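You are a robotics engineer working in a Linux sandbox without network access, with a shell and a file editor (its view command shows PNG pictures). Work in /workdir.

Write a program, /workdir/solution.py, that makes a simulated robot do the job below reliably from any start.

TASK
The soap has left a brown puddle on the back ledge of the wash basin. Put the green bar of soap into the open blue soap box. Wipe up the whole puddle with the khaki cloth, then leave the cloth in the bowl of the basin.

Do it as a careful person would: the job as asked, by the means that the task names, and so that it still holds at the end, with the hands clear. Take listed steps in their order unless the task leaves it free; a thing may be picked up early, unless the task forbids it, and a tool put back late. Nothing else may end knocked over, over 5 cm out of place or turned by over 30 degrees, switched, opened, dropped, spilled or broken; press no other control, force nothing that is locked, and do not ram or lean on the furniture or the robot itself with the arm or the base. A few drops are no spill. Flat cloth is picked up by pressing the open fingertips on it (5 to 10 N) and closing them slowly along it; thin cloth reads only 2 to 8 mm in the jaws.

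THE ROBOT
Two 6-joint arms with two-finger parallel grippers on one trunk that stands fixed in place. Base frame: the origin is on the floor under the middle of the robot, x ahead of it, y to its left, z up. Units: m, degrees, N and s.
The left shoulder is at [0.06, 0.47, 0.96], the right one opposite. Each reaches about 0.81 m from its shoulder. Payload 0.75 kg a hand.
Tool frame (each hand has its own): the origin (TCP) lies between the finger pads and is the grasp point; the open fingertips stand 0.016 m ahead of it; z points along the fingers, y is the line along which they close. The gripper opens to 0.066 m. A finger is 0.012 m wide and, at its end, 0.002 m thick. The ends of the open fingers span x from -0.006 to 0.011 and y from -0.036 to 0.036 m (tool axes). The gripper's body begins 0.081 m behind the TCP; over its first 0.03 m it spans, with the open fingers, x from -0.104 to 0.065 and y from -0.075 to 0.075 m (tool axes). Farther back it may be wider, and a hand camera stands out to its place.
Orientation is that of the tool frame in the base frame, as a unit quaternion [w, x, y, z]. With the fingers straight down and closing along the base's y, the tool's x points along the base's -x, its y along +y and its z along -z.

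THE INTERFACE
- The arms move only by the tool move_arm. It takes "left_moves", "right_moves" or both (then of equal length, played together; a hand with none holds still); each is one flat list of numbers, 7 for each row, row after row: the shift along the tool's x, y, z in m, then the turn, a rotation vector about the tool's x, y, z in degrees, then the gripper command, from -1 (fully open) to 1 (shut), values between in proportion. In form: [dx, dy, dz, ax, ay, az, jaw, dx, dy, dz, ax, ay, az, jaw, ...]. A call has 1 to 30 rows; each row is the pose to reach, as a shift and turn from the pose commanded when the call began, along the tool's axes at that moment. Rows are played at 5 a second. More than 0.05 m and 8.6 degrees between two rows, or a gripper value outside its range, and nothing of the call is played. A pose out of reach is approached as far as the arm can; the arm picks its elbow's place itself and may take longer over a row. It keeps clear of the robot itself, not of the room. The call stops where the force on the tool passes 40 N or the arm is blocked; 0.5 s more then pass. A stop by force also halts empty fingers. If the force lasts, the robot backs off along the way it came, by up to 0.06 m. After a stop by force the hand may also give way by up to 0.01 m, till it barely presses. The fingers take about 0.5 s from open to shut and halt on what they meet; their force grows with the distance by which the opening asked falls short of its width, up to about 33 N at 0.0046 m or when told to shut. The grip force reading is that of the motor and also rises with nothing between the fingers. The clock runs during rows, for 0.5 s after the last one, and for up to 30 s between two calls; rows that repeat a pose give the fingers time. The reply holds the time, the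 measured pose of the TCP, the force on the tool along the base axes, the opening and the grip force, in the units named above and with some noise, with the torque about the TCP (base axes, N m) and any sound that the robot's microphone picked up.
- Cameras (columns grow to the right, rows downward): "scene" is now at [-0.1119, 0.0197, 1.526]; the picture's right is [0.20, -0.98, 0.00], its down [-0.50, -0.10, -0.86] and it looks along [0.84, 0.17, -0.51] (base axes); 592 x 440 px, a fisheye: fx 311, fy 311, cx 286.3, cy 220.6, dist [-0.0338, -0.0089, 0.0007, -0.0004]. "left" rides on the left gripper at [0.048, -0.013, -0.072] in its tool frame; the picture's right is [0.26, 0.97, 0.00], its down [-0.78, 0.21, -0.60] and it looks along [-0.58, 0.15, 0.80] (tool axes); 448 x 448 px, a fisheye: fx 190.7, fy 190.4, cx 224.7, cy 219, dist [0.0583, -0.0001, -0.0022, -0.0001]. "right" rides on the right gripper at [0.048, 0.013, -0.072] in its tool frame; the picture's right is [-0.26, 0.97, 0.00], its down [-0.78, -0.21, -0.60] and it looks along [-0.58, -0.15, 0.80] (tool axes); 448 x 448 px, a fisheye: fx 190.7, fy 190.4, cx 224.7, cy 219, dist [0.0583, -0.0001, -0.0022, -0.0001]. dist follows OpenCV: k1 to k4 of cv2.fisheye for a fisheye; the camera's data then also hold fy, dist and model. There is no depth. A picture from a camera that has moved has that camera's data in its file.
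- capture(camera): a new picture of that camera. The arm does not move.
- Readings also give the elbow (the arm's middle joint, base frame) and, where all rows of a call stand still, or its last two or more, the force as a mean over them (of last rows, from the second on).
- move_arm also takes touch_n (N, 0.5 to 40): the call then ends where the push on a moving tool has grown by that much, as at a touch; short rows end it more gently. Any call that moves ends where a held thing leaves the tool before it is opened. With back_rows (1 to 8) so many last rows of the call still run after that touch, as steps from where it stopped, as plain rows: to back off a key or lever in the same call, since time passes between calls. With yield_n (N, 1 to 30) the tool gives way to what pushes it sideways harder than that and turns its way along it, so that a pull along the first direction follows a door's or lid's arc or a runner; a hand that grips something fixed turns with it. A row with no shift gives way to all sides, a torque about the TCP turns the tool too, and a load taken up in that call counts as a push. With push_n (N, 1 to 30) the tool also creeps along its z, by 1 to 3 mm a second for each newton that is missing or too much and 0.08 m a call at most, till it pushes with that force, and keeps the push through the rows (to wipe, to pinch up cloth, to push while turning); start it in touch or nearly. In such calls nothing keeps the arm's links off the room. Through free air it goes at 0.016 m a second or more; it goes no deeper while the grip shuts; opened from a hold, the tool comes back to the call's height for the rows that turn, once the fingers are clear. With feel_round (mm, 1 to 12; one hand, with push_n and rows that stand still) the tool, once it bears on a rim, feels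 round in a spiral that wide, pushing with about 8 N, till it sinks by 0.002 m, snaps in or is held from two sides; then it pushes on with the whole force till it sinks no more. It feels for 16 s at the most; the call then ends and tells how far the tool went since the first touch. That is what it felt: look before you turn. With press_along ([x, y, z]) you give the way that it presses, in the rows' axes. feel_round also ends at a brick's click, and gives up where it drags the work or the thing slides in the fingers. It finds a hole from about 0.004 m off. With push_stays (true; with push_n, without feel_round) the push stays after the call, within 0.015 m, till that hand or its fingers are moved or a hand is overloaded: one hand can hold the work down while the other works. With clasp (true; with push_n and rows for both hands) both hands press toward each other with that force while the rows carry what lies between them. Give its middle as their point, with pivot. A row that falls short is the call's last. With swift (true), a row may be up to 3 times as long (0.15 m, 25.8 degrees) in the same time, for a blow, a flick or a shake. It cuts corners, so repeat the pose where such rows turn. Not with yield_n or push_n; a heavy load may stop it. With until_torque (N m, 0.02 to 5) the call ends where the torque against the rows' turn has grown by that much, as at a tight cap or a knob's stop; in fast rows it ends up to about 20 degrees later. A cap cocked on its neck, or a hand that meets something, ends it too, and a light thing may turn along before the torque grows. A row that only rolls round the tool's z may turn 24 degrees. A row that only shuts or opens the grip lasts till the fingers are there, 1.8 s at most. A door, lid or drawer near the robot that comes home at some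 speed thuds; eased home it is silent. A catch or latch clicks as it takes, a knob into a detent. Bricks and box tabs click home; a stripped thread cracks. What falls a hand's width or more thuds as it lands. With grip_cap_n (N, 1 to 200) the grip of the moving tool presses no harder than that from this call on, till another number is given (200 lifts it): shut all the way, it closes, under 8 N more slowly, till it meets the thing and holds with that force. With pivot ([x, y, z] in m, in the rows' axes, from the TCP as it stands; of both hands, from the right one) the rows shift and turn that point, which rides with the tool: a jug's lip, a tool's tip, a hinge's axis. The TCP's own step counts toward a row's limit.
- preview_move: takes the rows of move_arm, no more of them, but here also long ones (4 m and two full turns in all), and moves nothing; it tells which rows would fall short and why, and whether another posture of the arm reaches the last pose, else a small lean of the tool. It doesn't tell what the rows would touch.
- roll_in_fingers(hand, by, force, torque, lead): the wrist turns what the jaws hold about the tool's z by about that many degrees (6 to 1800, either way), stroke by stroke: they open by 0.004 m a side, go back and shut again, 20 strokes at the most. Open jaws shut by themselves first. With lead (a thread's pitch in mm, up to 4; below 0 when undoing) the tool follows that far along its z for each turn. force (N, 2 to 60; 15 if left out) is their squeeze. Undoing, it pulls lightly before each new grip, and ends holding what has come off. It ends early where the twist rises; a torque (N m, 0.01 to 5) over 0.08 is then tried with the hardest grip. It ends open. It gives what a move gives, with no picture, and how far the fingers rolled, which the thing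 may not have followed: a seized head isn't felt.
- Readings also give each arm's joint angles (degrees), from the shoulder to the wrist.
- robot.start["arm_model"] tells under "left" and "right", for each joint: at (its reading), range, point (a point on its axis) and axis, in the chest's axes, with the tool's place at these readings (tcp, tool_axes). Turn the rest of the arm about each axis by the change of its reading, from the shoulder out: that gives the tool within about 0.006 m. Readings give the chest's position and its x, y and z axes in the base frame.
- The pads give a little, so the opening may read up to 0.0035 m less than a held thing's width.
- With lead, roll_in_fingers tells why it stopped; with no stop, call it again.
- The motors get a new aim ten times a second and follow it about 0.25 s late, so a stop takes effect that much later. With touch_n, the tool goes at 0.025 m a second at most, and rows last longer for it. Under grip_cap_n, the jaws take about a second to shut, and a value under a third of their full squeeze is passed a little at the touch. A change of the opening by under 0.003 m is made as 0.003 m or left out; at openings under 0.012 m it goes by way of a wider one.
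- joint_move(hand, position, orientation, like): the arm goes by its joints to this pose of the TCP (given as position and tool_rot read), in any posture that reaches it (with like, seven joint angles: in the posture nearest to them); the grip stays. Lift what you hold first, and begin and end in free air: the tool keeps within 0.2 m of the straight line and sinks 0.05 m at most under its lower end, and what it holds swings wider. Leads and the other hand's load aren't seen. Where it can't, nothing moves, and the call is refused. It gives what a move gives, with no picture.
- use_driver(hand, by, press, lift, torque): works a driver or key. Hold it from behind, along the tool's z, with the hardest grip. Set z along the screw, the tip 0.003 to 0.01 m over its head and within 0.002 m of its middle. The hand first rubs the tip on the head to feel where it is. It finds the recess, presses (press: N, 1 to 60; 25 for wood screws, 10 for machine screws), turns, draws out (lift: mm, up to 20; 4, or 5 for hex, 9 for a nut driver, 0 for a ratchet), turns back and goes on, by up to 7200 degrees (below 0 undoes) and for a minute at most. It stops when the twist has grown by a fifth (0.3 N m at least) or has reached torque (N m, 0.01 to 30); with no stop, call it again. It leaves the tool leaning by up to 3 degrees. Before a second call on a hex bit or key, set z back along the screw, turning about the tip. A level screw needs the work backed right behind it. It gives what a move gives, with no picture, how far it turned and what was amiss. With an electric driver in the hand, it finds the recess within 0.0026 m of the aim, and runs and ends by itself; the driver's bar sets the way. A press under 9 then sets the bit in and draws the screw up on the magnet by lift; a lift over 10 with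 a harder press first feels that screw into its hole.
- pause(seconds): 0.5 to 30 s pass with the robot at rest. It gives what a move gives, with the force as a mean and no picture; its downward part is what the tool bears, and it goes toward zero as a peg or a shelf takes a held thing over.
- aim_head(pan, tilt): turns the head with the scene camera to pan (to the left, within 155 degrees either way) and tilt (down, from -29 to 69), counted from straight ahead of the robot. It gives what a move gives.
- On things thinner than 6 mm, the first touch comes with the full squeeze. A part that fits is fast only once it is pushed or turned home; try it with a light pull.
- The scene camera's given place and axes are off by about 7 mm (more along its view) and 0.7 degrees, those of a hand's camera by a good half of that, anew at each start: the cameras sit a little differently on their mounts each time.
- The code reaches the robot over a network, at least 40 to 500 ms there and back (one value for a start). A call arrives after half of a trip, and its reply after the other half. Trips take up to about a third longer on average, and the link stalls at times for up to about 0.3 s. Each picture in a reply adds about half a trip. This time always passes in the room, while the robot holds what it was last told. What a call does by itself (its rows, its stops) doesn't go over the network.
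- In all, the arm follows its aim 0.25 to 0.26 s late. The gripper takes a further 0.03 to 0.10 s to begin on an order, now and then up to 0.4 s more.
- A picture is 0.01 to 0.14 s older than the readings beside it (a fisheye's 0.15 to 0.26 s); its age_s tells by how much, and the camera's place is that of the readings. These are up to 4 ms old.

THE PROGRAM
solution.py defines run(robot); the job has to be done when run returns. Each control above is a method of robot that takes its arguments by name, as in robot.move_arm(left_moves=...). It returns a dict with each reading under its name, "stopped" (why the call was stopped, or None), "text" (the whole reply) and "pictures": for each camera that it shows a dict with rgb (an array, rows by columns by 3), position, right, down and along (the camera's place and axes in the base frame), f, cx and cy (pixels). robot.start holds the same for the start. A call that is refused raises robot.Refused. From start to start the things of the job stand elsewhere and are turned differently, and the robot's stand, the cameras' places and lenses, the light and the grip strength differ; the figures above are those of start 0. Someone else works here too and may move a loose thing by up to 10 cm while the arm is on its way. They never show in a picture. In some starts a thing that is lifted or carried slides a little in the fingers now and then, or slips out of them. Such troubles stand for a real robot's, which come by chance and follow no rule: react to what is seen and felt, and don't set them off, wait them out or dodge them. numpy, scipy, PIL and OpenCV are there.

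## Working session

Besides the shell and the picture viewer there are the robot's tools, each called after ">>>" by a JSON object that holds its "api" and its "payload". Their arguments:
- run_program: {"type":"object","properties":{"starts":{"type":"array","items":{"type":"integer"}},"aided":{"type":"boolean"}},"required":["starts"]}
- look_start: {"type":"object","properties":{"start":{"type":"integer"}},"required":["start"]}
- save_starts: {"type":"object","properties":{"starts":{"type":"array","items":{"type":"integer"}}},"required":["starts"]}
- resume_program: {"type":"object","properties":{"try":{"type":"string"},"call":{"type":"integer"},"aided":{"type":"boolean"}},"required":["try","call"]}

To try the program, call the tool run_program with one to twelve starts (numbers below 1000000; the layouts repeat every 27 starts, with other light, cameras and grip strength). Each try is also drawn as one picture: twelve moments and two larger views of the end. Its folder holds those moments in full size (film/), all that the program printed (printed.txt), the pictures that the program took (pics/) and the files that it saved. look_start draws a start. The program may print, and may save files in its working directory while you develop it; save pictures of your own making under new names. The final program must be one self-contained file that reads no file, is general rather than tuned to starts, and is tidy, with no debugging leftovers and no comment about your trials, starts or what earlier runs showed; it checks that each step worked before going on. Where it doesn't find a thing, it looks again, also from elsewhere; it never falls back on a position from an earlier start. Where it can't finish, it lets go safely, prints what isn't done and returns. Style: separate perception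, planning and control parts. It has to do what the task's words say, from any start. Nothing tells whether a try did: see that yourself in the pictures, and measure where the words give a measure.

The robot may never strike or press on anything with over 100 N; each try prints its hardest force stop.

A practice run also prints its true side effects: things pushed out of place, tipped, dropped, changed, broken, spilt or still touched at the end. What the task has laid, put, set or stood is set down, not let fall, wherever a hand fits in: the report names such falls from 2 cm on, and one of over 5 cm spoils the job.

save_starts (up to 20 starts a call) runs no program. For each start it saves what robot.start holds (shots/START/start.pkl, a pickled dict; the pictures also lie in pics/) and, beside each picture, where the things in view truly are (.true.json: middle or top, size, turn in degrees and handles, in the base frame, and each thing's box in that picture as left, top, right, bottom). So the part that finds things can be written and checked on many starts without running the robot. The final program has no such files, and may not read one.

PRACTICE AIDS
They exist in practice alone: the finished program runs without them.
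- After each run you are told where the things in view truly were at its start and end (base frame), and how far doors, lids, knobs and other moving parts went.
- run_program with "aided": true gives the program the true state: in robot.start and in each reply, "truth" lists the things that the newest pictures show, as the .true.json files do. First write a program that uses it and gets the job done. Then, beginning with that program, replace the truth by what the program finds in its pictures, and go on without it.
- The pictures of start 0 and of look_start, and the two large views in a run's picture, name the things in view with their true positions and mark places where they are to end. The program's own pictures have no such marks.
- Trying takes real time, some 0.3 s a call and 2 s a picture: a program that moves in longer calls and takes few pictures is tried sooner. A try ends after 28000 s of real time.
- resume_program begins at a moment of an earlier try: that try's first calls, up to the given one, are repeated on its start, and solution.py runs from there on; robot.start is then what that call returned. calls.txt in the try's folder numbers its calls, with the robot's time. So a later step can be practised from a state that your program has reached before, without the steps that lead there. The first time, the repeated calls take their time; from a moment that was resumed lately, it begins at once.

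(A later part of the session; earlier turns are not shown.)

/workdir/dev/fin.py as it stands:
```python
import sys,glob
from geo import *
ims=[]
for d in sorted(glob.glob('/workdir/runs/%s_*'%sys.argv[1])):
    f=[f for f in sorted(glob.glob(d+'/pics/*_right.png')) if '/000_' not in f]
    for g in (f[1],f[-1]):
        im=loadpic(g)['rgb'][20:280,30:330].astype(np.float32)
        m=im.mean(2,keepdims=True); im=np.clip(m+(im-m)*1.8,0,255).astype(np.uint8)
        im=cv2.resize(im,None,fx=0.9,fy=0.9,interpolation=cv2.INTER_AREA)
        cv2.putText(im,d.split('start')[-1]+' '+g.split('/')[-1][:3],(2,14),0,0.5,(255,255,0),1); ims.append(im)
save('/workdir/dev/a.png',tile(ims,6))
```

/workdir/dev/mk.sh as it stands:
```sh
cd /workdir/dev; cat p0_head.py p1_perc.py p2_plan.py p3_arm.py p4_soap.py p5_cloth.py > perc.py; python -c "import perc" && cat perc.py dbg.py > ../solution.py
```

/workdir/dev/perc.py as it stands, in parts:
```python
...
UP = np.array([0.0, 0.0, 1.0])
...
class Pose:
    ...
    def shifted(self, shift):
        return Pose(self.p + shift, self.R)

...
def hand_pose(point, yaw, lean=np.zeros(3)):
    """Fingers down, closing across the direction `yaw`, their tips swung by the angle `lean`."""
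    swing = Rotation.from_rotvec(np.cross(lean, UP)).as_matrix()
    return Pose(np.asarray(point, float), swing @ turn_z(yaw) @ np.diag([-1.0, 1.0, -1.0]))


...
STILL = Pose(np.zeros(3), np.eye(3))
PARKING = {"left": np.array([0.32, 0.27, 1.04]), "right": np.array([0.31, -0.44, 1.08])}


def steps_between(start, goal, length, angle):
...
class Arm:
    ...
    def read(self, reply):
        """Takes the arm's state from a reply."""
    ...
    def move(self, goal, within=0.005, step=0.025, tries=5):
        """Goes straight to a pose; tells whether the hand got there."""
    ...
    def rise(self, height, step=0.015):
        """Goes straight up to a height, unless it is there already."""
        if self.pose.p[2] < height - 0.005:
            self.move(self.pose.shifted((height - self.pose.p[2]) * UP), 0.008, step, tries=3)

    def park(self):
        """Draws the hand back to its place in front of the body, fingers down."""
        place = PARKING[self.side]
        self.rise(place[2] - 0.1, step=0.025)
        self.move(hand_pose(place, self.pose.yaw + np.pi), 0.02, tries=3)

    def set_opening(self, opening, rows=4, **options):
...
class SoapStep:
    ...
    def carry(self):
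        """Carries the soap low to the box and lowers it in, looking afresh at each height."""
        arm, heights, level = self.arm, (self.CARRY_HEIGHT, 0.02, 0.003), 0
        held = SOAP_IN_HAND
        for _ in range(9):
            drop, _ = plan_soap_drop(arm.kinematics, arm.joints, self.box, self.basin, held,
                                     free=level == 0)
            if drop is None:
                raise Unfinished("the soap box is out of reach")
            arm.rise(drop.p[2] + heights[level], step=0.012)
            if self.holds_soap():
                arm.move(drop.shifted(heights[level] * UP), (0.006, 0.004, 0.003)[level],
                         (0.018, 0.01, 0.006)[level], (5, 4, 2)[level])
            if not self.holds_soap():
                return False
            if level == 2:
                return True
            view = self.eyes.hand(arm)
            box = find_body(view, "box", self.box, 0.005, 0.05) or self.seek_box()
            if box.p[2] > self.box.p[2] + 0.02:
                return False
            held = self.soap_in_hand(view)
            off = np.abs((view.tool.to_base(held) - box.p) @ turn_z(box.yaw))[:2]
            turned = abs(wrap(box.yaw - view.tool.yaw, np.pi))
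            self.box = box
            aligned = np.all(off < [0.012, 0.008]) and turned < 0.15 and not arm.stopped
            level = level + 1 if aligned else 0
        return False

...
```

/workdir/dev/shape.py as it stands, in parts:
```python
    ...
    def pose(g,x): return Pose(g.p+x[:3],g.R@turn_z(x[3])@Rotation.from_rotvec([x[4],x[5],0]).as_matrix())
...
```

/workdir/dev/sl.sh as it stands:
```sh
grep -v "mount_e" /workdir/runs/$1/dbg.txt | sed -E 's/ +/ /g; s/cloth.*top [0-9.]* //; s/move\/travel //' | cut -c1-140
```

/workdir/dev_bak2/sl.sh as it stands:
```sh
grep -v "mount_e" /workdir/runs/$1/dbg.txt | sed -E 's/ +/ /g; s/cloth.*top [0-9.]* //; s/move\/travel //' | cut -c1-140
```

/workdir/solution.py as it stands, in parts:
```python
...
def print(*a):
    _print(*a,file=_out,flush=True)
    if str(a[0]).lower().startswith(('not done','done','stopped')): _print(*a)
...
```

```bash
cd /workdir/dev; cp final_v1.py ../solution.py; sh sl.sh 018_start103 | grep -E " [lr] n ?[0-9]" | cut -c1-110; cat ../runs/018_start103/calls.txt | tr '\n' ';' | sed 's/ s move_arm//g; s/ s capture/c/g'; python - <<'P'
import glob,re,numpy as np
for side in 'lr':
    F=[]
    for f in glob.glob('/workdir/runs/01[1-8]*/dbg.txt'):
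        for l in open(f):
            m=re.search(r' %s n ?\d+ p\[(.*?)\].*F\[(.*?)\]'%side,l)
            if m: F.append((np.linalg.norm(np.array(m[2].split(),float)),f[14:26],l[:100].strip()))
    F.sort(reverse=True); print(side,len(F)); [print(round(a),b,c) for a,b,c in F[:14] if '015_start50' not in b]
P
```

```text
 1 3.1 r n12 p[ 0.3101 -0.4407 1.084 ] o0.0659 F[12 3 8] 
 5 9.4 l n15 p[0.5131 0.1283 0.8485] o0.0659 F[-24 17 0] 
 7 11.9 l n 6 p[0.4265 0.1316 0.7669] o0.0659 F[ 17 -15 -7] 
 9 14.0 l n 4 p[0.4214 0.1296 0.7432] o0.0659 F[-7 8 5] 
 11 16.4 l n 5 p[0.4198 0.1307 0.7088] o0.0659 F[-12 12 7] 
 13 20.3 take/set_opening l n10 p[0.4209 0.1298 0.7087] o0.0456 F[-6 6 6] 
 14 22.3 l n 6 p[0.4205 0.1292 0.7491] o0.0456 F[ 13 -11 -9] 
 15 26.7 l n18 p[0.5174 0.1118 0.7477] o0.0456 F[-23 17 3] 
 17 28.6 l n 3 p[0.5211 0.1044 0.735 ] o0.0456 F[ 8 -6 2] 
 19 30.6 l n 4 p[0.5184 0.1042 0.7182] o0.0456 F[-18 16 6] 
 20 34.3 release/set_opening l n 5 p[0.5186 0.1043 0.7184] o0.0525 F[-3 2 1] 
 21 36.5 l n 7 p[0.5199 0.102 0.7452] o0.0525 F[ 21 -16 -9] 
 23 38.9 withdraw/set_opening l n 6 p[0.5199 0.1018 0.7456] o0.0655 F[ 22 -17 -7] 
 24 41.0 l n 7 p[0.5195 0.1013 0.8185] o0.0655 F[-2 2 -8] 
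 25 42.4 l n 3 p[0.5211 0.1342 0.8523] o0.0655 F[-20 14 -1] 
 27 45.0 l n 6 p[0.5229 0.1331 0.9389] o0.0655 F[-28 20 -8] 
 28 48.2 l n12 p[0.3194 0.2712 1.0496] o0.0655 F[12 -9 4] 
 31 51.1 r n 2 p[ 0.31 -0.4407 1.0836] o0.0659 F[12 2 8] 
 32 56.0 r n21 p[ 0.5042 -0.1599 0.8889] o0.0659 F[-9 -9 3] 
 33 58.8 r n10 p[ 0.6751 -0.1542 0.8997] o0.0659 F[-30 -18 -3] 
 35 60.4 r n 2 p[ 0.6736 -0.1539 0.8947] o0.0659 F[34 21 -1] 
 36 61.6 r n 2 p[ 0.6727 -0.1548 0.8972] o0.0659 F[-2 -1 -8] 
 39 64.0 pinch/set_opening r n 3 p[ 0.6733 -0.1549 0.8998] o0.0580 F[13 9 -4] 
 40 66.2 r n 6 p[ 0.6582 -0.2344 0.9053] o0.0580 F[24 12 -2] 
 41 67.3 r n 2 p[ 0.6568 -0.2355 0.9034] o0.0580 F[-9 -6 2] 
 43 69.4 r n 3 p[ 0.6543 -0.2273 0.8852] o0.0580 F[-16 -9 3] 
 44 71.0 r n 4 p[ 0.6581 -0.2269 0.8749] o0.0580 F[-8 -4 6] 
 45 73.8 pinch/press r n10 p[ 0.6618 -0.2257 0.8736] o0.0580 F[-3 0 12] {'push_n': 7} 
 46 85.9 pinch/set_opening r n18 p[ 0.664 -0.2263 0.8729] o0.0080 F[ 4 4 13] {'push_n': 7} 
 47 87.9 r n 6 p[ 0.6588 -0.2275 0.8822] o0.0050 F[ 6 4 -6] 
 48 89.2 r n 3 p[ 0.6643 -0.2261 0.9012] o0.0050 F[ 1 1 -6] 
 49 91.6 r n 8 p[ 0.6605 -0.2002 0.8929] o0.0050 F[24 12 -4] 
 50 93.8 r n 7 p[ 0.6587 -0.1989 0.8768] o0.0050 F[-10 -6 5] 
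 51 95.5 wipe/press r n 5 p[ 0.6598 -0.1985 0.8765] o0.0050 F[-2 -1 10] {'push_n': 5} 
 52 98.5 wipe/slide r n11 p[ 0.661 -0.0972 0.875 ] o0.0050 F[-20 -18 9] {'push_n': 5} 
 53 101.6 wipe/slide r n12 p[ 0.6729 -0.1908 0.8762] o0.0050 F[17 13 10] {'push_n': 5} 
 54 104.8 wipe/slide r n12 p[ 0.6719 -0.1023 0.8752] o0.0050 F[-21 -18 9] {'push_n': 5} 
 55 108.0 wipe/slide r n12 p[ 0.6552 -0.1952 0.876 ] o0.0050 F[17 13 11] {'push_n': 5} 
 56 111.1 wipe/slide r n12 p[ 0.6484 -0.1015 0.8749] o0.0050 F[-17 -16 9] {'push_n': 5} 
 57 114.3 wipe/slide r n12 p[ 0.6555 -0.194 0.8761] o0.0050 F[16 13 9] {'push_n': 5} 
 58 116.2 r n 6 p[ 0.6525 -0.2062 0.8842] o0.0050 F[-2 0 -9] 
 59 117.8 r n 4 p[ 0.6572 -0.1965 0.9011] o0.0050 F[-1 -2 -8] 
 60 119.8 r n 5 p[ 0.662 -0.2221 0.9026] o0.0050 F[-24 -10 -1] 
 62 122.8 r n 8 p[ 0.5833 -0.2218 0.8843] o0.0050 F[19 11 -3] 
 63 125.5 r n10 p[ 0.4911 -0.2967 0.8401] o0.0050 F[13 7 -5] 
 64 127.9 r n 8 p[ 0.4883 -0.3906 0.8205] o0.0050 F[16 4 -6] 
 65 129.7 r n 5 p[ 0.4934 -0.3625 0.7972] o0.0050 F[-12 -4 5] 
 66 133.2 lay_in_bowl/set_opening r n 8 p[ 0.4941 -0.3606 0.7976] o0.0659 F[-5 0 4] 
 67 136.2 r n10 p[ 0.4736 -0.3618 0.8901] o0.0659 F[ -1 -1 -11] 
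 69 140.0 r n13 p[ 0.6002 -0.1684 0.894 ] o0.0659 F[-19 -14 0] 
 70 141.4 r n 3 p[ 0.6011 -0.1662 0.9025] o0.0659 F[15 9 -4] 
 72 144.1 r n 8 p[ 0.4698 -0.1679 0.9248] o0.0659 F[14 11 -3] 
 73 145.7 r n 4 p[ 0.4697 -0.1682 0.9781] o0.0659 F[ 0 -1 -9] 
 74 149.5 r n15 p[ 0.3091 -0.4404 1.0848] o0.0659 F[ 1 1 -9] 
1 3.1;2 4.7 s aim_head;3 4.9c;4 5.4c;5 9.4;6 9.6c;7 11.9;8 12.2c;9 14.0;10 14.3c;11 16.4;12 16.6c;13 20.3;14 22.3;15 26.7;16 27.0c;17 28.6;18 28.8c;19 30.6;20 34.3;21 36.5;22 36.8c;23 38.9;24 41.0;25 42.4;26 42.6c;27 45.0;28 48.2;29 49.5 s aim_head;30 49.8c;31 51.1;32 56.0;33 58.8;34 59.0c;35 60.4;36 61.6;37 61.8c;38 62.3c;39 64.0;40 66.2;41 67.3;42 67.6c;43 69.4;44 71.0;45 73.8;46 85.9;47 87.9;48 89.2;49 91.6;50 93.8;51 95.5;52 98.5;53 101.6;54 104.8;55 108.0;56 111.1;57 114.3;58 116.2;59 117.8;60 119.8;61 120.2c;62 122.8;63 125.5;64 127.9;65 129.7;66 133.2;67 136.2;68 136.5c;69 140.0;70 141.4;71 141.6c;72 144.1;73 145.7;74 149.5;l 814
40 013_start8/d 32  45.4 move/travel                l n 2 p[0.5056 0.0835 0.9353] o0.0659 F[ 30 -26   4]
39 014_start48/ 28  47.3 move/travel                l n 2 p[0.5109 0.1158 0.9317] o0.0659 F[ 31 -23   6]
38 014_start50/ 27  40.5 move/travel                l n 5 p[0.5079 0.1212 0.9463] o0.0658 F[-29  23  -8]
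38 015_start52/ 5   7.7 move/travel                l n14 p[0.5044 0.0848 0.8437] o0.0660 F[-29  24  -2]
38 014_start52/ 5   7.5 move/travel                l n14 p[0.5051 0.0853 0.8435] o0.0660 F[-29  24  -2]
38 013_start8/d 26  38.4 move/travel                l n 3 p[0.5127 0.078  0.8579] o0.0659 F[-29  24  -2]
38 014_start47/ 25  33.6 move/travel                l n 3 p[0.4792 0.057  0.8579] o0.0660 F[-26  27  -3]
37 013_start12/ 30  39.5 move/travel                l n 2 p[0.5295 0.115  0.9376] o0.0660 F[ 30 -22   4]
37 014_start48/ 27  46.0 move/travel                l n 6 p[0.5159 0.1151 0.9376] o0.0659 F[ 29 -23   5]
r 1571
40 018_start103 35  60.4 move/travel                r n 2 p[ 0.6736 -0.1539  0.8947] o0.0659 F[34 21 -1]
37 016_start2/d 77 174.5 move/travel                r n 3 p[ 0.6597 -0.1721  0.896 ] o0.0061 F[32 19 -1]
37 015_start6/d 51  94.6 move/travel                r n 3 p[ 0.6759 -0.1569  0.8923] o0.0661 F[32 19 -1]
36 016_start9/d 78 141.8 move/travel                r n 4 p[ 0.6551 -0.1664  0.8848] o0.0579 F[30 19 -1]
35 018_start103 33  58.8 move/travel                r n10 p[ 0.6751 -0.1542  0.8997] o0.0659 F[-30 -18  -3]
35 016_start2/d 40 103.3 move/travel                r n10 p[ 0.6641 -0.1629  0.8983] o0.0661 F[-30 -18  -3]
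35 016_start2/d 69 156.5 move/travel                r n 5 p[ 0.6522 -0.1746  0.8963] o0.0581 F[-29 -19  -2]
35 014_start58/ 33  51.6 move/travel                r n10 p[ 0.6724 -0.161   0.9003] o0.0660 F[-30 -17  -2]
33 014_start45/ 51  76.2 move/travel                r n10 p[ 0.6697 -0.1684  0.896 ] o0.0659 F[-29 -16  -2]
33 015_start6/d 49  92.4 move/travel                r n10 p[ 0.6781 -0.156   0.8994] o0.0661 F[-29 -16  -1]
33 016_start8/d 38  58.8 move/travel                r n 2 p[ 0.6706 -0.223   0.902 ] o0.0581 F[29 15  0]
33 016_start9/d 76 139.5 move/travel                r n 5 p[ 0.6573 -0.1655  0.9007] o0.0579 F[-27 -18  -3]
32 012_start3/d 34  53.3 move/travel                r n10 p[ 0.6697 -0.1707  0.8999] o0.0660 F[-28 -16  -3]
32 016_start8/d 35  55.3 move/travel                r n 3 p[ 0.6707 -0.1617  0.9014] o0.0581 F[-28 -16  -2]
```

```bash
cd /workdir/dev; python - <<'P'
def edit(f,*pairs):
    s=open(f).read()
    for a,b in pairs:
        assert s.count(a)==1,(f,a,s.count(a))
        s=s.replace(a,b)
    open(f,'w').write(s)
edit('p3_arm.py',
('''"right": np.array([0.31, -0.44, 1.08])}
''','''"right": np.array([0.31, -0.44, 1.08])}
CLEAR_HEIGHT = {"left": 0.83, "right": 0.98}
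'''),
('''        """Goes straight up to a height, unless it is there already."""
        if self.pose.p[2] < height - 0.005:
            self.move(self.pose.shifted((height - self.pose.p[2]) * UP), 0.008, step, tries=3)
''','''        """Goes straight up to a height; twice if need be, as friction can pass for a touch."""
        for _ in range(2):
            if self.pose.p[2] < height - 0.005:
                self.move(self.pose.shifted((height - self.pose.p[2]) * UP), 0.008, step, tries=3)
            if not self.stopped:
                break
'''),
('''        place = PARKING[self.side]
        self.rise(place[2] - 0.1, step=0.025)
        self.move(hand_pose(place, self.pose.yaw + np.pi), 0.02, tries=3)
''','''        for _ in range(2):
            self.rise(CLEAR_HEIGHT[self.side], step=0.025)
            if self.move(hand_pose(PARKING[self.side], self.pose.yaw + np.pi), 0.02, tries=3):
                break
'''))
edit('p4_soap.py',
('''            if level == 2:
                return True
''','''            if level == 2 and arm.pose.p[2] < drop.p[2] + 0.013:
                return True
'''),
('level = level + 1 if aligned else 0','level = min(level + 1, 2) if aligned else 0'))
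P
sh mk.sh; cp perc.py ../solution.py; cp perc.py final_v2.py; awk 'length>100{print FILENAME": "FNR": "length}' perc.py; diff final_v1.py ../solution.py; grep -nE "HACK|dbg|pickle|open\(|truth" ../solution.py; md5sum ../solution.py
```

```text
749a750
> CLEAR_HEIGHT = {"left": 0.83, "right": 0.98}
830,832c831,836
<         """Goes straight up to a height, unless it is there already."""
<         if self.pose.p[2] < height - 0.005:
<             self.move(self.pose.shifted((height - self.pose.p[2]) * UP), 0.008, step, tries=3)
---
>         """Goes straight up to a height; twice if need be, as friction can pass for a touch."""
>         for _ in range(2):
>             if self.pose.p[2] < height - 0.005:
>                 self.move(self.pose.shifted((height - self.pose.p[2]) * UP), 0.008, step, tries=3)
>             if not self.stopped:
>                 break
836,838c840,843
<         place = PARKING[self.side]
<         self.rise(place[2] - 0.1, step=0.025)
<         self.move(hand_pose(place, self.pose.yaw + np.pi), 0.02, tries=3)
---
>         for _ in range(2):
>             self.rise(CLEAR_HEIGHT[self.side], step=0.025)
>             if self.move(hand_pose(PARKING[self.side], self.pose.yaw + np.pi), 0.02, tries=3):
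>                 break
1015c1020
<             if level == 2:
---
>             if level == 2 and arm.pose.p[2] < drop.p[2] + 0.013:
1026c1031
<             level = level + 1 if aligned else 0
---
>             level = min(level + 1, 2) if aligned else 0
46ee1f9014de48e15459d6fbf40116bf  ../solution.py
```

>>> {"api": "run_program", "payload": {"starts": [112,113,114,115,116,117,118,119,120,121,122,123]}}

```text
start 112: the program ran to its end; ended at 134 s after 73 calls; force stops 0; side effects: none; picture: runs/019_start112/film.png
truly, at the start (base frame, m): bar of soap middle [0.376, 0.068, 0.702], turned -100.0 degrees; blue soap box top [0.502, 0.115, 0.693], turned 35.0 degrees; khaki wiping cloth middle [0.671, -0.247, 0.854], its own corners [[0.607, -0.287, 0.854], [0.62, -0.31, 0.852], [0.625, -0.304, 0.858], [0.613, -0.285, 0.853]], 28% lying open; wash basin top [0.505, -0.347, 0.766], turned -90.0 degrees; storage box lid middle [0.459, 0.096, 0.685], turned -79.0 degrees; soap box middle [0.502, 0.115, 0.701], turned 35.0 degrees; basin tap lever middle [0.686, -0.347, 0.978], turned to 0.0 degrees (shut 0.0, open 90.0); soap box lid middle [0.68, -0.45, 1.122], turned -90.0 degrees; storage box middle [0.459, 0.096, 0.622], turned -79.0 degrees; peg jaw middle [0.419, 0.067, 0.569], turned to -0.0 degrees (shut 0.0, open 14.0); clothes peg middle [0.417, 0.086, 0.569], turned 13.0 degrees; peg jaw middle [0.42, 0.092, 0.569], turned to -0.0 degrees (shut 0.0, open 14.0); clothes peg middle [0.424, 0.038, 0.569], turned 9.0 degrees
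truly, at the end (base frame, m): bar of soap middle [0.504, 0.112, 0.706], turned -143.0 degrees; blue soap box top [0.503, 0.114, 0.693], turned 35.0 degrees; khaki wiping cloth middle [0.486, -0.372, 0.778], its own corners [[0.425, -0.402, 0.793], [0.448, -0.437, 0.781], [0.436, -0.408, 0.786], [0.433, -0.402, 0.785]], 21% lying open; wash basin top [0.505, -0.347, 0.766], turned -90.0 degrees; soap box lid middle [0.68, -0.45, 1.122], turned -90.0 degrees; basin tap lever middle [0.686, -0.347, 0.978], turned to 0.0 degrees (shut 0.0, open 90.0); storage box lid middle [0.459, 0.096, 0.685], turned -79.0 degrees; soap box middle [0.502, 0.114, 0.701], turned 35.0 degrees
truly, parts that move: basin tap lever turns from 0 (shut) to 90 (open) degrees: 0 at the start, 0 to 0 on the way, 0 at the end; peg jaw turns from 0 (shut) to 14 (open) degrees: -0 at the start, -0 to -0 on the way, -0 at the end; peg jaw turns from 0 (shut) to 14 (open) degrees: -0 at the start, -0 to -0 on the way, -0 at the end; peg jaw turns from 0 (shut) to 14 (open) degrees: -0 at the start, -0 to -0 on the way, -0 at the end; peg jaw turns from 0 (shut) to 14 (open) degrees: -0 at the start, -0 to -0 on the way, -0 at the end; peg jaw turns from 0 (shut) to 14 (open) degrees: -0 at the start, -0 to -0 on the way, -0 at the end; peg jaw turns from 0 (shut) to 14 (open) degrees: -0 at the start, -0 to -0 on the way, -0 at the end; peg jaw turns from 0 (shut) to 14 (open) degrees: -0 at the start, -0 to -0 on the way, -0 at the end
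Done.

start 113: the program ran to its end; ended at 133 s after 72 calls; force stops 0; side effects: none; picture: runs/019_start113/film.png
truly, at the start (base frame, m): bar of soap middle [0.32, 0.11, 0.701], turned 97.0 degrees; blue soap box top [0.449, 0.09, 0.691], turned -91.0 degrees; khaki wiping cloth middle [0.621, -0.247, 0.854], its own corners [[0.557, -0.287, 0.854], [0.569, -0.31, 0.852], [0.575, -0.304, 0.858], [0.563, -0.285, 0.853]], 28% lying open; wash basin top [0.455, -0.347, 0.766], turned -90.0 degrees; basin tap lever middle [0.636, -0.347, 0.978], turned to 0.0 degrees (shut 0.0, open 90.0); soap box lid middle [0.63, -0.45, 1.122], turned -90.0 degrees; storage box lid middle [0.409, 0.096, 0.685], turned -78.0 degrees; soap box middle [0.449, 0.09, 0.699], turned -91.0 degrees
truly, at the end (base frame, m): bar of soap middle [0.447, 0.088, 0.704], turned 91.0 degrees; blue soap box top [0.449, 0.09, 0.691], turned -91.0 degrees; khaki wiping cloth middle [0.439, -0.368, 0.778], its own corners [[0.377, -0.407, 0.792], [0.417, -0.333, 0.768], [0.386, -0.36, 0.783], [0.385, -0.405, 0.784]], 18% lying open; wash basin top [0.455, -0.347, 0.766], turned -90.0 degrees; soap box lid middle [0.63, -0.45, 1.122], turned -90.0 degrees; basin tap lever middle [0.636, -0.347, 0.978], turned to 0.0 degrees (shut 0.0, open 90.0); storage box lid middle [0.409, 0.096, 0.685], turned -78.0 degrees; soap box middle [0.449, 0.09, 0.699], turned -91.0 degrees
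truly, parts that move: basin tap lever turns from 0 (shut) to 90 (open) degrees: 0 at the start, 0 to 0 on the way, 0 at the end; peg jaw turns from 0 (shut) to 14 (open) degrees: -0 at the start, -0 to -0 on the way, -0 at the end; peg jaw turns from 0 (shut) to 14 (open) degrees: -0 at the start, -0 to -0 on the way, -0 at the end; peg jaw turns from 0 (shut) to 14 (open) degrees: -0 at the start, -0 to -0 on the way, -0 at the end; peg jaw turns from 0 (shut) to 14 (open) degrees: -0 at the start, -0 to -0 on the way, -0 at the end; peg jaw turns from 0 (shut) to 14 (open) degrees: -0 at the start, -0 to -0 on the way, -0 at the end; peg jaw turns from 0 (shut) to 14 (open) degrees: -0 at the start, -0 to -0 on the way, -0 at the end; peg jaw turns from 0 (shut) to 14 (open) degrees: -0 at the start, -0 to -0 on the way, -0 at the end
Done.

start 114: the program ran to its end; ended at 154 s after 76 calls; force stops 0; side effects: none; picture: runs/019_start114/film.png
truly, at the start (base frame, m): bar of soap middle [0.399, 0.033, 0.702], turned -55.0 degrees; blue soap box top [0.517, 0.094, 0.691], turned 87.0 degrees; khaki wiping cloth middle [0.671, -0.247, 0.854], its own corners [[0.607, -0.287, 0.854], [0.619, -0.31, 0.852], [0.625, -0.304, 0.858], [0.613, -0.285, 0.853]], 28% lying open; wash basin top [0.505, -0.347, 0.766], turned -90.0 degrees; basin tap lever middle [0.686, -0.347, 0.978], turned to 0.0 degrees (shut 0.0, open 90.0); soap box lid middle [0.68, -0.45, 1.122], turned -90.0 degrees; storage box lid middle [0.459, 0.096, 0.685], turned -78.0 degrees; soap box middle [0.517, 0.094, 0.699], turned 87.0 degrees
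truly, at the end (base frame, m): bar of soap middle [0.516, 0.09, 0.704], turned -91.0 degrees; blue soap box top [0.513, 0.092, 0.691], turned 89.0 degrees; khaki wiping cloth middle [0.487, -0.347, 0.777], its own corners [[0.449, -0.419, 0.778], [0.548, -0.386, 0.762], [0.461, -0.404, 0.773], [0.458, -0.415, 0.775]], 21% lying open; wash basin top [0.505, -0.347, 0.766], turned -90.0 degrees; soap box lid middle [0.68, -0.45, 1.122], turned -90.0 degrees; basin tap lever middle [0.686, -0.347, 0.978], turned to 0.0 degrees (shut 0.0, open 90.0); storage box lid middle [0.459, 0.096, 0.685], turned -78.0 degrees; soap box middle [0.513, 0.092, 0.699], turned 89.0 degrees
truly, parts that move: basin tap lever turns from 0 (shut) to 90 (open) degrees: 0 at the start, 0 to 0 on the way, 0 at the end; peg jaw turns from 0 (shut) to 14 (open) degrees: -0 at the start, -0 to -0 on the way, -0 at the end; peg jaw turns from 0 (shut) to 14 (open) degrees: -0 at the start, -0 to -0 on the way, -0 at the end; peg jaw turns from 0 (shut) to 14 (open) degrees: -0 at the start, -0 to -0 on the way, -0 at the end; peg jaw turns from 0 (shut) to 14 (open) degrees: -0 at the start, -0 to -0 on the way, -0 at the end; peg jaw turns from 0 (shut) to 14 (open) degrees: -0 at the start, -0 to -0 on the way, -0 at the end; peg jaw turns from 0 (shut) to 14 (open) degrees: -0 at the start, -0 to -0 on the way, -0 at the end; peg jaw turns from 0 (shut) to 14 (open) degrees: -0 at the start, -0 to -0 on the way, -0 at the end
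Done.

start 115: the program ran to its end; ended at 145 s after 71 calls; force stops 0; side effects: none; picture: runs/019_start115/film.png
truly, at the start (base frame, m): bar of soap middle [0.431, 0.081, 0.701], turned -118.0 degrees; blue soap box top [0.511, 0.109, 0.691], turned 91.0 degrees; khaki wiping cloth middle [0.671, -0.247, 0.854], its own corners [[0.607, -0.287, 0.854], [0.619, -0.31, 0.852], [0.625, -0.304, 0.858], [0.613, -0.285, 0.853]], 28% lying open; wash basin top [0.505, -0.347, 0.766], turned -90.0 degrees; basin tap lever middle [0.686, -0.347, 0.978], turned to 0.0 degrees (shut 0.0, open 90.0); soap box lid middle [0.68, -0.45, 1.122], turned -90.0 degrees; storage box lid middle [0.459, 0.096, 0.685], turned -79.0 degrees; soap box middle [0.511, 0.109, 0.699], turned 91.0 degrees
truly, at the end (base frame, m): bar of soap middle [0.513, 0.109, 0.704], turned -87.0 degrees; blue soap box top [0.511, 0.109, 0.691], turned 91.0 degrees; khaki wiping cloth middle [0.48, -0.366, 0.778], its own corners [[0.418, -0.39, 0.806], [0.419, -0.395, 0.798], [0.425, -0.383, 0.791], [0.424, -0.391, 0.797]], 17% lying open; wash basin top [0.505, -0.347, 0.766], turned -90.0 degrees; soap box lid middle [0.68, -0.45, 1.122], turned -90.0 degrees; basin tap lever middle [0.686, -0.347, 0.978], turned to 0.0 degrees (shut 0.0, open 90.0); storage box lid middle [0.459, 0.096, 0.685], turned -79.0 degrees; soap box middle [0.511, 0.109, 0.699], turned 91.0 degrees
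truly, parts that move: basin tap lever turns from 0 (shut) to 90 (open) degrees: 0 at the start, 0 to 0 on the way, 0 at the end; peg jaw turns from 0 (shut) to 14 (open) degrees: -0 at the start, -0 to -0 on the way, -0 at the end; peg jaw turns from 0 (shut) to 14 (open) degrees: -0 at the start, -0 to -0 on the way, -0 at the end; peg jaw turns from 0 (shut) to 14 (open) degrees: -0 at the start, -0 to -0 on the way, -0 at the end; peg jaw turns from 0 (shut) to 14 (open) degrees: -0 at the start, -0 to -0 on the way, -0 at the end; peg jaw turns from 0 (shut) to 14 (open) degrees: -0 at the start, -0 to -0 on the way, -0 at the end; peg jaw turns from 0 (shut) to 14 (open) degrees: -0 at the start, -0 to -0 on the way, -0 at the end; peg jaw turns from 0 (shut) to 14 (open) degrees: -0 at the start, -0 to -0 on the way, -0 at the end
Done.

start 116: the program ran to its end; ended at 106 s after 66 calls; force stops 1, the hardest at 40 N; side effects: none; picture: runs/019_start116/film.png
truly, at the start (base frame, m): bar of soap middle [0.373, 0.093, 0.701], turned 100.0 degrees; blue soap box top [0.485, 0.09, 0.691], turned 147.0 degrees; khaki wiping cloth middle [0.671, -0.247, 0.854], its own corners [[0.607, -0.287, 0.854], [0.62, -0.31, 0.852], [0.625, -0.304, 0.858], [0.613, -0.285, 0.853]], 28% lying open; wash basin top [0.505, -0.347, 0.766], turned -90.0 degrees; basin tap lever middle [0.686, -0.347, 0.978], turned to 0.0 degrees (shut 0.0, open 90.0); soap box lid middle [0.68, -0.45, 1.122], turned -90.0 degrees; storage box lid middle [0.459, 0.096, 0.685], turned -79.0 degrees; soap box middle [0.485, 0.09, 0.699], turned 147.0 degrees
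truly, at the end (base frame, m): bar of soap middle [0.485, 0.089, 0.704], turned 148.0 degrees; blue soap box top [0.484, 0.088, 0.691], turned 147.0 degrees; khaki wiping cloth middle [0.491, -0.357, 0.775], its own corners [[0.426, -0.39, 0.789], [0.445, -0.414, 0.779], [0.449, -0.402, 0.781], [0.433, -0.389, 0.782]], 19% lying open; wash basin top [0.505, -0.347, 0.766], turned -90.0 degrees; soap box lid middle [0.68, -0.45, 1.122], turned -90.0 degrees; basin tap lever middle [0.686, -0.347, 0.978], turned to 0.0 degrees (shut 0.0, open 90.0); storage box lid middle [0.459, 0.096, 0.685], turned -78.0 degrees; soap box middle [0.484, 0.088, 0.699], turned 147.0 degrees
truly, parts that move: basin tap lever turns from 0 (shut) to 90 (open) degrees: 0 at the start, 0 to 0 on the way, 0 at the end; peg jaw turns from 0 (shut) to 14 (open) degrees: -0 at the start, -0 to -0 on the way, -0 at the end; peg jaw turns from 0 (shut) to 14 (open) degrees: -0 at the start, -0 to -0 on the way, -0 at the end; peg jaw turns from 0 (shut) to 14 (open) degrees: -0 at the start, -0 to -0 on the way, -0 at the end; peg jaw turns from 0 (shut) to 14 (open) degrees: -0 at the start, -0 to -0 on the way, -0 at the end; peg jaw turns from 0 (shut) to 14 (open) degrees: -0 at the start, -0 to -0 on the way, -0 at the end; peg jaw turns from 0 (shut) to 14 (open) degrees: -0 at the start, -0 to -0 on the way, -0 at the end; peg jaw turns from 0 (shut) to 14 (open) degrees: -0 at the start, -0 to -0 on the way, -0 at the end
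Done.

start 117: the program ran to its end; ended at 134 s after 76 calls; force stops 0; side effects: none; picture: runs/019_start117/film.png
truly, at the start (base frame, m): bar of soap middle [0.402, 0.049, 0.701], turned 29.0 degrees; blue soap box top [0.527, 0.111, 0.693], turned -82.0 degrees; khaki wiping cloth middle [0.671, -0.247, 0.854], its own corners [[0.607, -0.287, 0.854], [0.619, -0.31, 0.852], [0.625, -0.304, 0.858], [0.613, -0.285, 0.853]], 28% lying open; wash basin top [0.505, -0.347, 0.766], turned -90.0 degrees; storage box lid middle [0.459, 0.096, 0.685], turned -79.0 degrees; soap box middle [0.527, 0.111, 0.701], turned -82.0 degrees; basin tap lever middle [0.686, -0.347, 0.978], turned to 0.0 degrees (shut 0.0, open 90.0); soap box lid middle [0.68, -0.45, 1.122], turned -90.0 degrees; storage box middle [0.459, 0.096, 0.622], turned -79.0 degrees; peg jaw middle [0.42, 0.092, 0.569], turned to -0.0 degrees (shut 0.0, open 14.0); peg jaw middle [0.405, 0.137, 0.569], turned to -0.0 degrees (shut 0.0, open 14.0)
truly, at the end (base frame, m): bar of soap middle [0.522, 0.107, 0.704], turned 96.0 degrees; blue soap box top [0.52, 0.111, 0.691], turned -84.0 degrees; khaki wiping cloth middle [0.484, -0.364, 0.777], its own corners [[0.425, -0.393, 0.794], [0.445, -0.306, 0.78], [0.442, -0.325, 0.776], [0.426, -0.384, 0.789]], 18% lying open; wash basin top [0.505, -0.347, 0.766], turned -90.0 degrees; soap box lid middle [0.68, -0.45, 1.122], turned -90.0 degrees; basin tap lever middle [0.686, -0.347, 0.978], turned to 0.0 degrees (shut 0.0, open 90.0); storage box lid middle [0.459, 0.096, 0.685], turned -78.0 degrees; soap box middle [0.52, 0.111, 0.699], turned -84.0 degrees
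truly, parts that move: basin tap lever turns from 0 (shut) to 90 (open) degrees: 0 at the start, 0 to 0 on the way, 0 at the end; peg jaw turns from 0 (shut) to 14 (open) degrees: -0 at the start, -0 to -0 on the way, -0 at the end; peg jaw turns from 0 (shut) to 14 (open) degrees: -0 at the start, -0 to -0 on the way, -0 at the end; peg jaw turns from 0 (shut) to 14 (open) degrees: -0 at the start, -0 to -0 on the way, -0 at the end; peg jaw turns from 0 (shut) to 14 (open) degrees: -0 at the start, -0 to -0 on the way, -0 at the end; peg jaw turns from 0 (shut) to 14 (open) degrees: -0 at the start, -0 to -0 on the way, -0 at the end; peg jaw turns from 0 (shut) to 14 (open) degrees: -0 at the start, -0 to -0 on the way, -0 at the end; peg jaw turns from 0 (shut) to 14 (open) degrees: -0 at the start, -0 to -0 on the way, -0 at the end
Done.

start 118: the program ran to its end; ended at 148 s after 72 calls; force stops 0; side effects: none; picture: runs/019_start118/film.png
truly, at the start (base frame, m): bar of soap middle [0.383, 0.114, 0.702], turned 9.0 degrees; blue soap box top [0.499, 0.115, 0.691], turned 84.0 degrees; khaki wiping cloth middle [0.671, -0.247, 0.854], its own corners [[0.607, -0.287, 0.854], [0.619, -0.31, 0.852], [0.625, -0.304, 0.858], [0.613, -0.285, 0.853]], 28% lying open; wash basin top [0.505, -0.347, 0.766], turned -90.0 degrees; basin tap lever middle [0.686, -0.347, 0.978], turned to 0.0 degrees (shut 0.0, open 90.0); soap box lid middle [0.68, -0.45, 1.122], turned -90.0 degrees; storage box lid middle [0.459, 0.096, 0.685], turned -78.0 degrees; soap box middle [0.499, 0.115, 0.699], turned 84.0 degrees
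truly, at the end (base frame, m): bar of soap middle [0.504, 0.115, 0.704], turned 84.0 degrees; blue soap box top [0.504, 0.114, 0.691], turned 84.0 degrees; khaki wiping cloth middle [0.484, -0.372, 0.778], its own corners [[0.423, -0.385, 0.799], [0.423, -0.402, 0.796], [0.431, -0.394, 0.789], [0.426, -0.384, 0.791]], 20% lying open; wash basin top [0.505, -0.347, 0.766], turned -90.0 degrees; soap box lid middle [0.68, -0.45, 1.122], turned -90.0 degrees; basin tap lever middle [0.686, -0.347, 0.978], turned to 0.0 degrees (shut 0.0, open 90.0); storage box lid middle [0.459, 0.096, 0.685], turned -78.0 degrees; soap box middle [0.504, 0.114, 0.699], turned 84.0 degrees
truly, parts that move: basin tap lever turns from 0 (shut) to 90 (open) degrees: 0 at the start, 0 to 0 on the way, 0 at the end; peg jaw turns from 0 (shut) to 14 (open) degrees: -0 at the start, -0 to -0 on the way, -0 at the end; peg jaw turns from 0 (shut) to 14 (open) degrees: -0 at the start, -0 to -0 on the way, -0 at the end; peg jaw turns from 0 (shut) to 14 (open) degrees: -0 at the start, -0 to -0 on the way, -0 at the end; peg jaw turns from 0 (shut) to 14 (open) degrees: -0 at the start, -0 to -0 on the way, -0 at the end; peg jaw turns from 0 (shut) to 14 (open) degrees: -0 at the start, -0 to -0 on the way, -0 at the end; peg jaw turns from 0 (shut) to 14 (open) degrees: -0 at the start, -0 to -0 on the way, -0 at the end; peg jaw turns from 0 (shut) to 14 (open) degrees: -0 at the start, -0 to -0 on the way, -0 at the end
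Done.

start 119: the program ran to its end; ended at 122 s after 75 calls; force stops 0; side effects: none; picture: runs/019_start119/film.png
truly, at the start (base frame, m): bar of soap middle [0.397, 0.02, 0.703], turned -83.0 degrees; blue soap box top [0.5, 0.109, 0.691], turned 57.0 degrees; khaki wiping cloth middle [0.671, -0.247, 0.854], its own corners [[0.607, -0.287, 0.854], [0.62, -0.31, 0.852], [0.625, -0.304, 0.858], [0.613, -0.285, 0.853]], 28% lying open; wash basin top [0.505, -0.347, 0.766], turned -90.0 degrees; storage box lid middle [0.459, 0.096, 0.685], turned -79.0 degrees; soap box middle [0.5, 0.109, 0.699], turned 57.0 degrees; soap box lid middle [0.68, -0.45, 1.122], turned -90.0 degrees; basin tap lever middle [0.686, -0.347, 0.978], turned to 0.0 degrees (shut 0.0, open 90.0); storage box middle [0.459, 0.096, 0.622], turned -79.0 degrees; clothes peg middle [0.424, 0.038, 0.569], turned 9.0 degrees
truly, at the end (base frame, m): bar of soap middle [0.501, 0.107, 0.704], turned -121.0 degrees; blue soap box top [0.5, 0.109, 0.691], turned 57.0 degrees; khaki wiping cloth middle [0.496, -0.366, 0.773], its own corners [[0.435, -0.426, 0.789], [0.444, -0.348, 0.775], [0.451, -0.341, 0.773], [0.445, -0.429, 0.782]], 21% lying open; wash basin top [0.505, -0.347, 0.766], turned -90.0 degrees; soap box lid middle [0.68, -0.45, 1.122], turned -90.0 degrees; basin tap lever middle [0.686, -0.347, 0.978], turned to 0.0 degrees (shut 0.0, open 90.0); storage box lid middle [0.459, 0.096, 0.685], turned -79.0 degrees; soap box middle [0.5, 0.109, 0.699], turned 57.0 degrees
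truly, parts that move: basin tap lever turns from 0 (shut) to 90 (open) degrees: 0 at the start, 0 to 0 on the way, 0 at the end; peg jaw turns from 0 (shut) to 14 (open) degrees: -0 at the start, -0 to -0 on the way, -0 at the end; peg jaw turns from 0 (shut) to 14 (open) degrees: -0 at the start, -0 to -0 on the way, -0 at the end; peg jaw turns from 0 (shut) to 14 (open) degrees: -0 at the start, -0 to -0 on the way, -0 at the end; peg jaw turns from 0 (shut) to 14 (open) degrees: -0 at the start, -0 to -0 on the way, -0 at the end; peg jaw turns from 0 (shut) to 14 (open) degrees: -0 at the start, -0 to -0 on the way, -0 at the end; peg jaw turns from 0 (shut) to 14 (open) degrees: -0 at the start, -0 to -0 on the way, -0 at the end; peg jaw turns from 0 (shut) to 14 (open) degrees: -0 at the start, -0 to -0 on the way, -0 at the end
Done.

start 120: the program ran to its end; ended at 134 s after 73 calls; force stops 0; side effects: none; picture: runs/019_start120/film.png
truly, at the start (base frame, m): bar of soap middle [0.386, 0.067, 0.703], turned -180.0 degrees; blue soap box top [0.509, 0.108, 0.693], turned 5.0 degrees; khaki wiping cloth middle [0.671, -0.247, 0.854], its own corners [[0.607, -0.287, 0.854], [0.619, -0.31, 0.852], [0.625, -0.304, 0.858], [0.613, -0.285, 0.853]], 28% lying open; wash basin top [0.505, -0.347, 0.766], turned -90.0 degrees; storage box lid middle [0.459, 0.096, 0.685], turned -79.0 degrees; basin tap lever middle [0.686, -0.347, 0.978], turned to 0.0 degrees (shut 0.0, open 90.0); soap box middle [0.509, 0.108, 0.701], turned 5.0 degrees
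truly, at the end (base frame, m): bar of soap middle [0.506, 0.106, 0.706], turned -175.0 degrees; blue soap box top [0.509, 0.107, 0.693], turned 5.0 degrees; khaki wiping cloth middle [0.48, -0.377, 0.778], its own corners [[0.417, -0.388, 0.801], [0.467, -0.375, 0.768], [0.425, -0.397, 0.795], [0.424, -0.393, 0.796]], 20% lying open; wash basin top [0.505, -0.347, 0.766], turned -90.0 degrees; soap box lid middle [0.68, -0.45, 1.122], turned -90.0 degrees; basin tap lever middle [0.686, -0.347, 0.978], turned to 0.0 degrees (shut 0.0, open 90.0); storage box lid middle [0.459, 0.096, 0.685], turned -79.0 degrees; soap box middle [0.509, 0.107, 0.701], turned 5.0 degrees
truly, parts that move: basin tap lever turns from 0 (shut) to 90 (open) degrees: 0 at the start, 0 to 0 on the way, 0 at the end; peg jaw turns from 0 (shut) to 14 (open) degrees: -0 at the start, -0 to -0 on the way, -0 at the end; peg jaw turns from 0 (shut) to 14 (open) degrees: -0 at the start, -0 to -0 on the way, -0 at the end; peg jaw turns from 0 (shut) to 14 (open) degrees: -0 at the start, -0 to -0 on the way, -0 at the end; peg jaw turns from 0 (shut) to 14 (open) degrees: -0 at the start, -0 to -0 on the way, -0 at the end; angle valve lever turns from 0 (shut) to 90 (open) degrees: 90 at the start, 90 to 90 on the way, 90 at the end; peg jaw turns from 0 (shut) to 14 (open) degrees: -0 at the start, -0 to -0 on the way, -0 at the end; peg jaw turns from 0 (shut) to 14 (open) degrees: -0 at the start, -0 to -0 on the way, -0 at the end
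Done.

start 121: the program ran to its end; ended at 143 s after 73 calls; force stops 0; side effects: none; picture: runs/019_start121/film.png
truly, at the start (base frame, m): bar of soap middle [0.388, 0.066, 0.701], turned 96.0 degrees; blue soap box top [0.507, 0.087, 0.693], turned -179.0 degrees; khaki wiping cloth middle [0.671, -0.297, 0.854], its own corners [[0.607, -0.337, 0.854], [0.619, -0.36, 0.852], [0.625, -0.354, 0.858], [0.613, -0.335, 0.853]], 28% lying open; wash basin top [0.505, -0.397, 0.766], turned -90.0 degrees; basin tap lever middle [0.686, -0.397, 0.978], turned to 0.0 degrees (shut 0.0, open 90.0); soap box lid middle [0.68, -0.5, 1.122], turned -90.0 degrees; storage box lid middle [0.459, 0.046, 0.685], turned -79.0 degrees; soap box middle [0.507, 0.087, 0.701], turned -179.0 degrees; storage box middle [0.459, 0.046, 0.622], turned -79.0 degrees; clothes peg middle [0.409, 0.058, 0.569], turned 15.0 degrees; peg jaw middle [0.412, 0.065, 0.569], turned to -0.0 degrees (shut 0.0, open 14.0); clothes peg middle [0.416, 0.011, 0.569], turned 11.0 degrees; clothes peg middle [0.402, 0.081, 0.569], turned 8.0 degrees; peg jaw middle [0.405, 0.087, 0.569], turned to -0.0 degrees (shut 0.0, open 14.0)
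truly, at the end (base frame, m): bar of soap middle [0.504, 0.085, 0.706], turned -178.0 degrees; blue soap box top [0.507, 0.085, 0.693], turned -178.0 degrees; khaki wiping cloth middle [0.488, -0.43, 0.78], its own corners [[0.43, -0.469, 0.794], [0.429, -0.45, 0.788], [0.439, -0.433, 0.786], [0.439, -0.47, 0.784]], 16% lying open; wash basin top [0.505, -0.397, 0.766], turned -90.0 degrees; soap box lid middle [0.68, -0.5, 1.122], turned -90.0 degrees; basin tap lever middle [0.686, -0.397, 0.978], turned to 0.0 degrees (shut 0.0, open 90.0); soap box middle [0.507, 0.085, 0.701], turned -178.0 degrees; storage box lid middle [0.459, 0.046, 0.685], turned -78.0 degrees
truly, parts that move: basin tap lever turns from 0 (shut) to 90 (open) degrees: 0 at the start, 0 to 0 on the way, 0 at the end; peg jaw turns from 0 (shut) to 14 (open) degrees: -0 at the start, -0 to -0 on the way, -0 at the end; peg jaw turns from 0 (shut) to 14 (open) degrees: -0 at the start, -0 to -0 on the way, -0 at the end; peg jaw turns from 0 (shut) to 14 (open) degrees: -0 at the start, -0 to -0 on the way, -0 at the end; peg jaw turns from 0 (shut) to 14 (open) degrees: -0 at the start, -0 to -0 on the way, -0 at the end; peg jaw turns from 0 (shut) to 14 (open) degrees: -0 at the start, -0 to -0 on the way, -0 at the end; peg jaw turns from 0 (shut) to 14 (open) degrees: -0 at the start, -0 to -0 on the way, -0 at the end; peg jaw turns from 0 (shut) to 14 (open) degrees: -0 at the start, -0 to -0 on the way, -0 at the end
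Done.

start 122: the program ran to its end; ended at 142 s after 75 calls; force stops 0; side effects: none; picture: runs/019_start122/film.png
truly, at the start (base frame, m): bar of soap middle [0.375, 0.086, 0.701], turned 90.0 degrees; blue soap box top [0.507, 0.089, 0.691], turned 63.0 degrees; khaki wiping cloth middle [0.671, -0.247, 0.854], its own corners [[0.607, -0.287, 0.854], [0.62, -0.31, 0.852], [0.625, -0.304, 0.858], [0.613, -0.285, 0.853]], 28% lying open; wash basin top [0.505, -0.347, 0.766], turned -90.0 degrees; basin tap lever middle [0.686, -0.347, 0.978], turned to 0.0 degrees (shut 0.0, open 90.0); storage box lid middle [0.459, 0.096, 0.685], turned -79.0 degrees; soap box lid middle [0.68, -0.45, 1.122], turned -90.0 degrees; soap box middle [0.507, 0.089, 0.699], turned 63.0 degrees; storage box middle [0.459, 0.096, 0.622], turned -79.0 degrees
truly, at the end (base frame, m): bar of soap middle [0.505, 0.088, 0.704], turned 63.0 degrees; blue soap box top [0.503, 0.091, 0.691], turned 63.0 degrees; khaki wiping cloth middle [0.494, -0.372, 0.775], its own corners [[0.434, -0.424, 0.79], [0.447, -0.385, 0.774], [0.454, -0.373, 0.773], [0.439, -0.422, 0.785]], 19% lying open; wash basin top [0.505, -0.347, 0.766], turned -90.0 degrees; soap box lid middle [0.68, -0.45, 1.122], turned -90.0 degrees; basin tap lever middle [0.686, -0.347, 0.978], turned to 0.0 degrees (shut 0.0, open 90.0); storage box lid middle [0.459, 0.096, 0.685], turned -79.0 degrees; soap box middle [0.503, 0.091, 0.699], turned 63.0 degrees
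truly, parts that move: basin tap lever turns from 0 (shut) to 90 (open) degrees: 0 at the start, 0 to 0 on the way, 0 at the end; peg jaw turns from 0 (shut) to 14 (open) degrees: -0 at the start, -0 to -0 on the way, -0 at the end; peg jaw turns from 0 (shut) to 14 (open) degrees: -0 at the start, -0 to -0 on the way, -0 at the end; peg jaw turns from 0 (shut) to 14 (open) degrees: -0 at the start, -0 to -0 on the way, -0 at the end; peg jaw turns from 0 (shut) to 14 (open) degrees: -0 at the start, -0 to -0 on the way, -0 at the end; peg jaw turns from 0 (shut) to 14 (open) degrees: -0 at the start, -0 to -0 on the way, -0 at the end; peg jaw turns from 0 (shut) to 14 (open) degrees: -0 at the start, -0 to -0 on the way, -0 at the end; peg jaw turns from 0 (shut) to 14 (open) degrees: -0 at the start, -0 to -0 on the way, -0 at the end
Done.

start 123: the program ran to its end; ended at 117 s after 71 calls; force stops 0; side effects: none; picture: runs/019_start123/film.png
truly, at the start (base frame, m): bar of soap middle [0.332, 0.097, 0.702], turned -179.0 degrees; blue soap box top [0.463, 0.079, 0.693], turned -10.0 degrees; khaki wiping cloth middle [0.621, -0.247, 0.854], its own corners [[0.557, -0.287, 0.854], [0.569, -0.31, 0.852], [0.575, -0.304, 0.858], [0.563, -0.285, 0.853]], 28% lying open; wash basin top [0.455, -0.347, 0.766], turned -90.0 degrees; storage box lid middle [0.409, 0.096, 0.685], turned -79.0 degrees; soap box middle [0.463, 0.079, 0.701], turned -10.0 degrees; basin tap lever middle [0.636, -0.347, 0.978], turned to 0.0 degrees (shut 0.0, open 90.0); soap box lid middle [0.63, -0.45, 1.122], turned -90.0 degrees
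truly, at the end (base frame, m): bar of soap middle [0.462, 0.077, 0.706], turned 170.0 degrees; blue soap box top [0.463, 0.079, 0.693], turned -10.0 degrees; khaki wiping cloth middle [0.441, -0.345, 0.777], its own corners [[0.398, -0.422, 0.78], [0.487, -0.385, 0.762], [0.441, -0.393, 0.769], [0.424, -0.407, 0.771]], 21% lying open; wash basin top [0.455, -0.347, 0.766], turned -90.0 degrees; soap box lid middle [0.63, -0.45, 1.122], turned -90.0 degrees; basin tap lever middle [0.636, -0.347, 0.978], turned to 0.0 degrees (shut 0.0, open 90.0); storage box lid middle [0.409, 0.096, 0.685], turned -78.0 degrees; soap box middle [0.463, 0.079, 0.701], turned -10.0 degrees
truly, parts that move: basin tap lever turns from 0 (shut) to 90 (open) degrees: 0 at the start, 0 to 0 on the way, 0 at the end; peg jaw turns from 0 (shut) to 14 (open) degrees: -0 at the start, -0 to -0 on the way, -0 at the end; peg jaw turns from 0 (shut) to 14 (open) degrees: -0 at the start, -0 to -0 on the way, -0 at the end; peg jaw turns from 0 (shut) to 14 (open) degrees: -0 at the start, -0 to -0 on the way, -0 at the end; peg jaw turns from 0 (shut) to 14 (open) degrees: -0 at the start, -0 to -0 on the way, -0 at the end; peg jaw turns from 0 (shut) to 14 (open) degrees: -0 at the start, -0 to -0 on the way, -0 at the end; peg jaw turns from 0 (shut) to 14 (open) degrees: -0 at the start, -0 to -0 on the way, -0 at the end; peg jaw turns from 0 (shut) to 14 (open) degrees: -0 at the start, -0 to -0 on the way, -0 at the end
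Done.
```

```bash
cd /workdir/dev; md5sum ../solution.py ../runs/019_start116/solution.py; sed -i 's/\[20:280,30:330\]/[20:280,60:400]/; s/fx=0.9,fy=0.9/fx=0.8,fy=0.8/' fin.py; python fin.py 019; cat ../runs/019_start116/calls.txt | tr '\n' ';' | sed 's/ s move_arm//g; s/ s capture/c/g'
```

```text
46ee1f9014de48e15459d6fbf40116bf  ../solution.py
46ee1f9014de48e15459d6fbf40116bf  ../runs/019_start116/solution.py
1 2.6;2 3.9 s aim_head;3 3.9c;4 4.2c;5 7.6;6 7.6c;7 11.1;8 11.1c;9 12.9;10 13.0c;11 14.8;12 14.9c;13 17.9;14 19.5;15 22.3;16 22.3c;17 23.7;18 23.7c;19 25.3;20 26.8;21 28.8;22 28.9c;23 30.7;24 32.6;25 33.8;26 33.9c;27 37.8;28 39.0 s aim_head;29 39.0c;30 40.0;31 44.6;32 47.2;33 47.2c;34 48.3;35 48.4c;36 48.6c;37 50.1;38 51.9;39 51.9c;40 53.5;41 54.9;42 57.4;43 62.0;44 63.8;45 64.7;46 66.9;47 68.5;48 70.0;49 72.8;50 75.7;51 79.0;52 80.2;53 82.4;54 82.4c;55 84.4;56 87.0;57 89.2;58 90.5;59 92.9;60 95.5;61 95.5c;62 98.8;63 98.8c;64 101.0;65 102.4;66 106.2;
```

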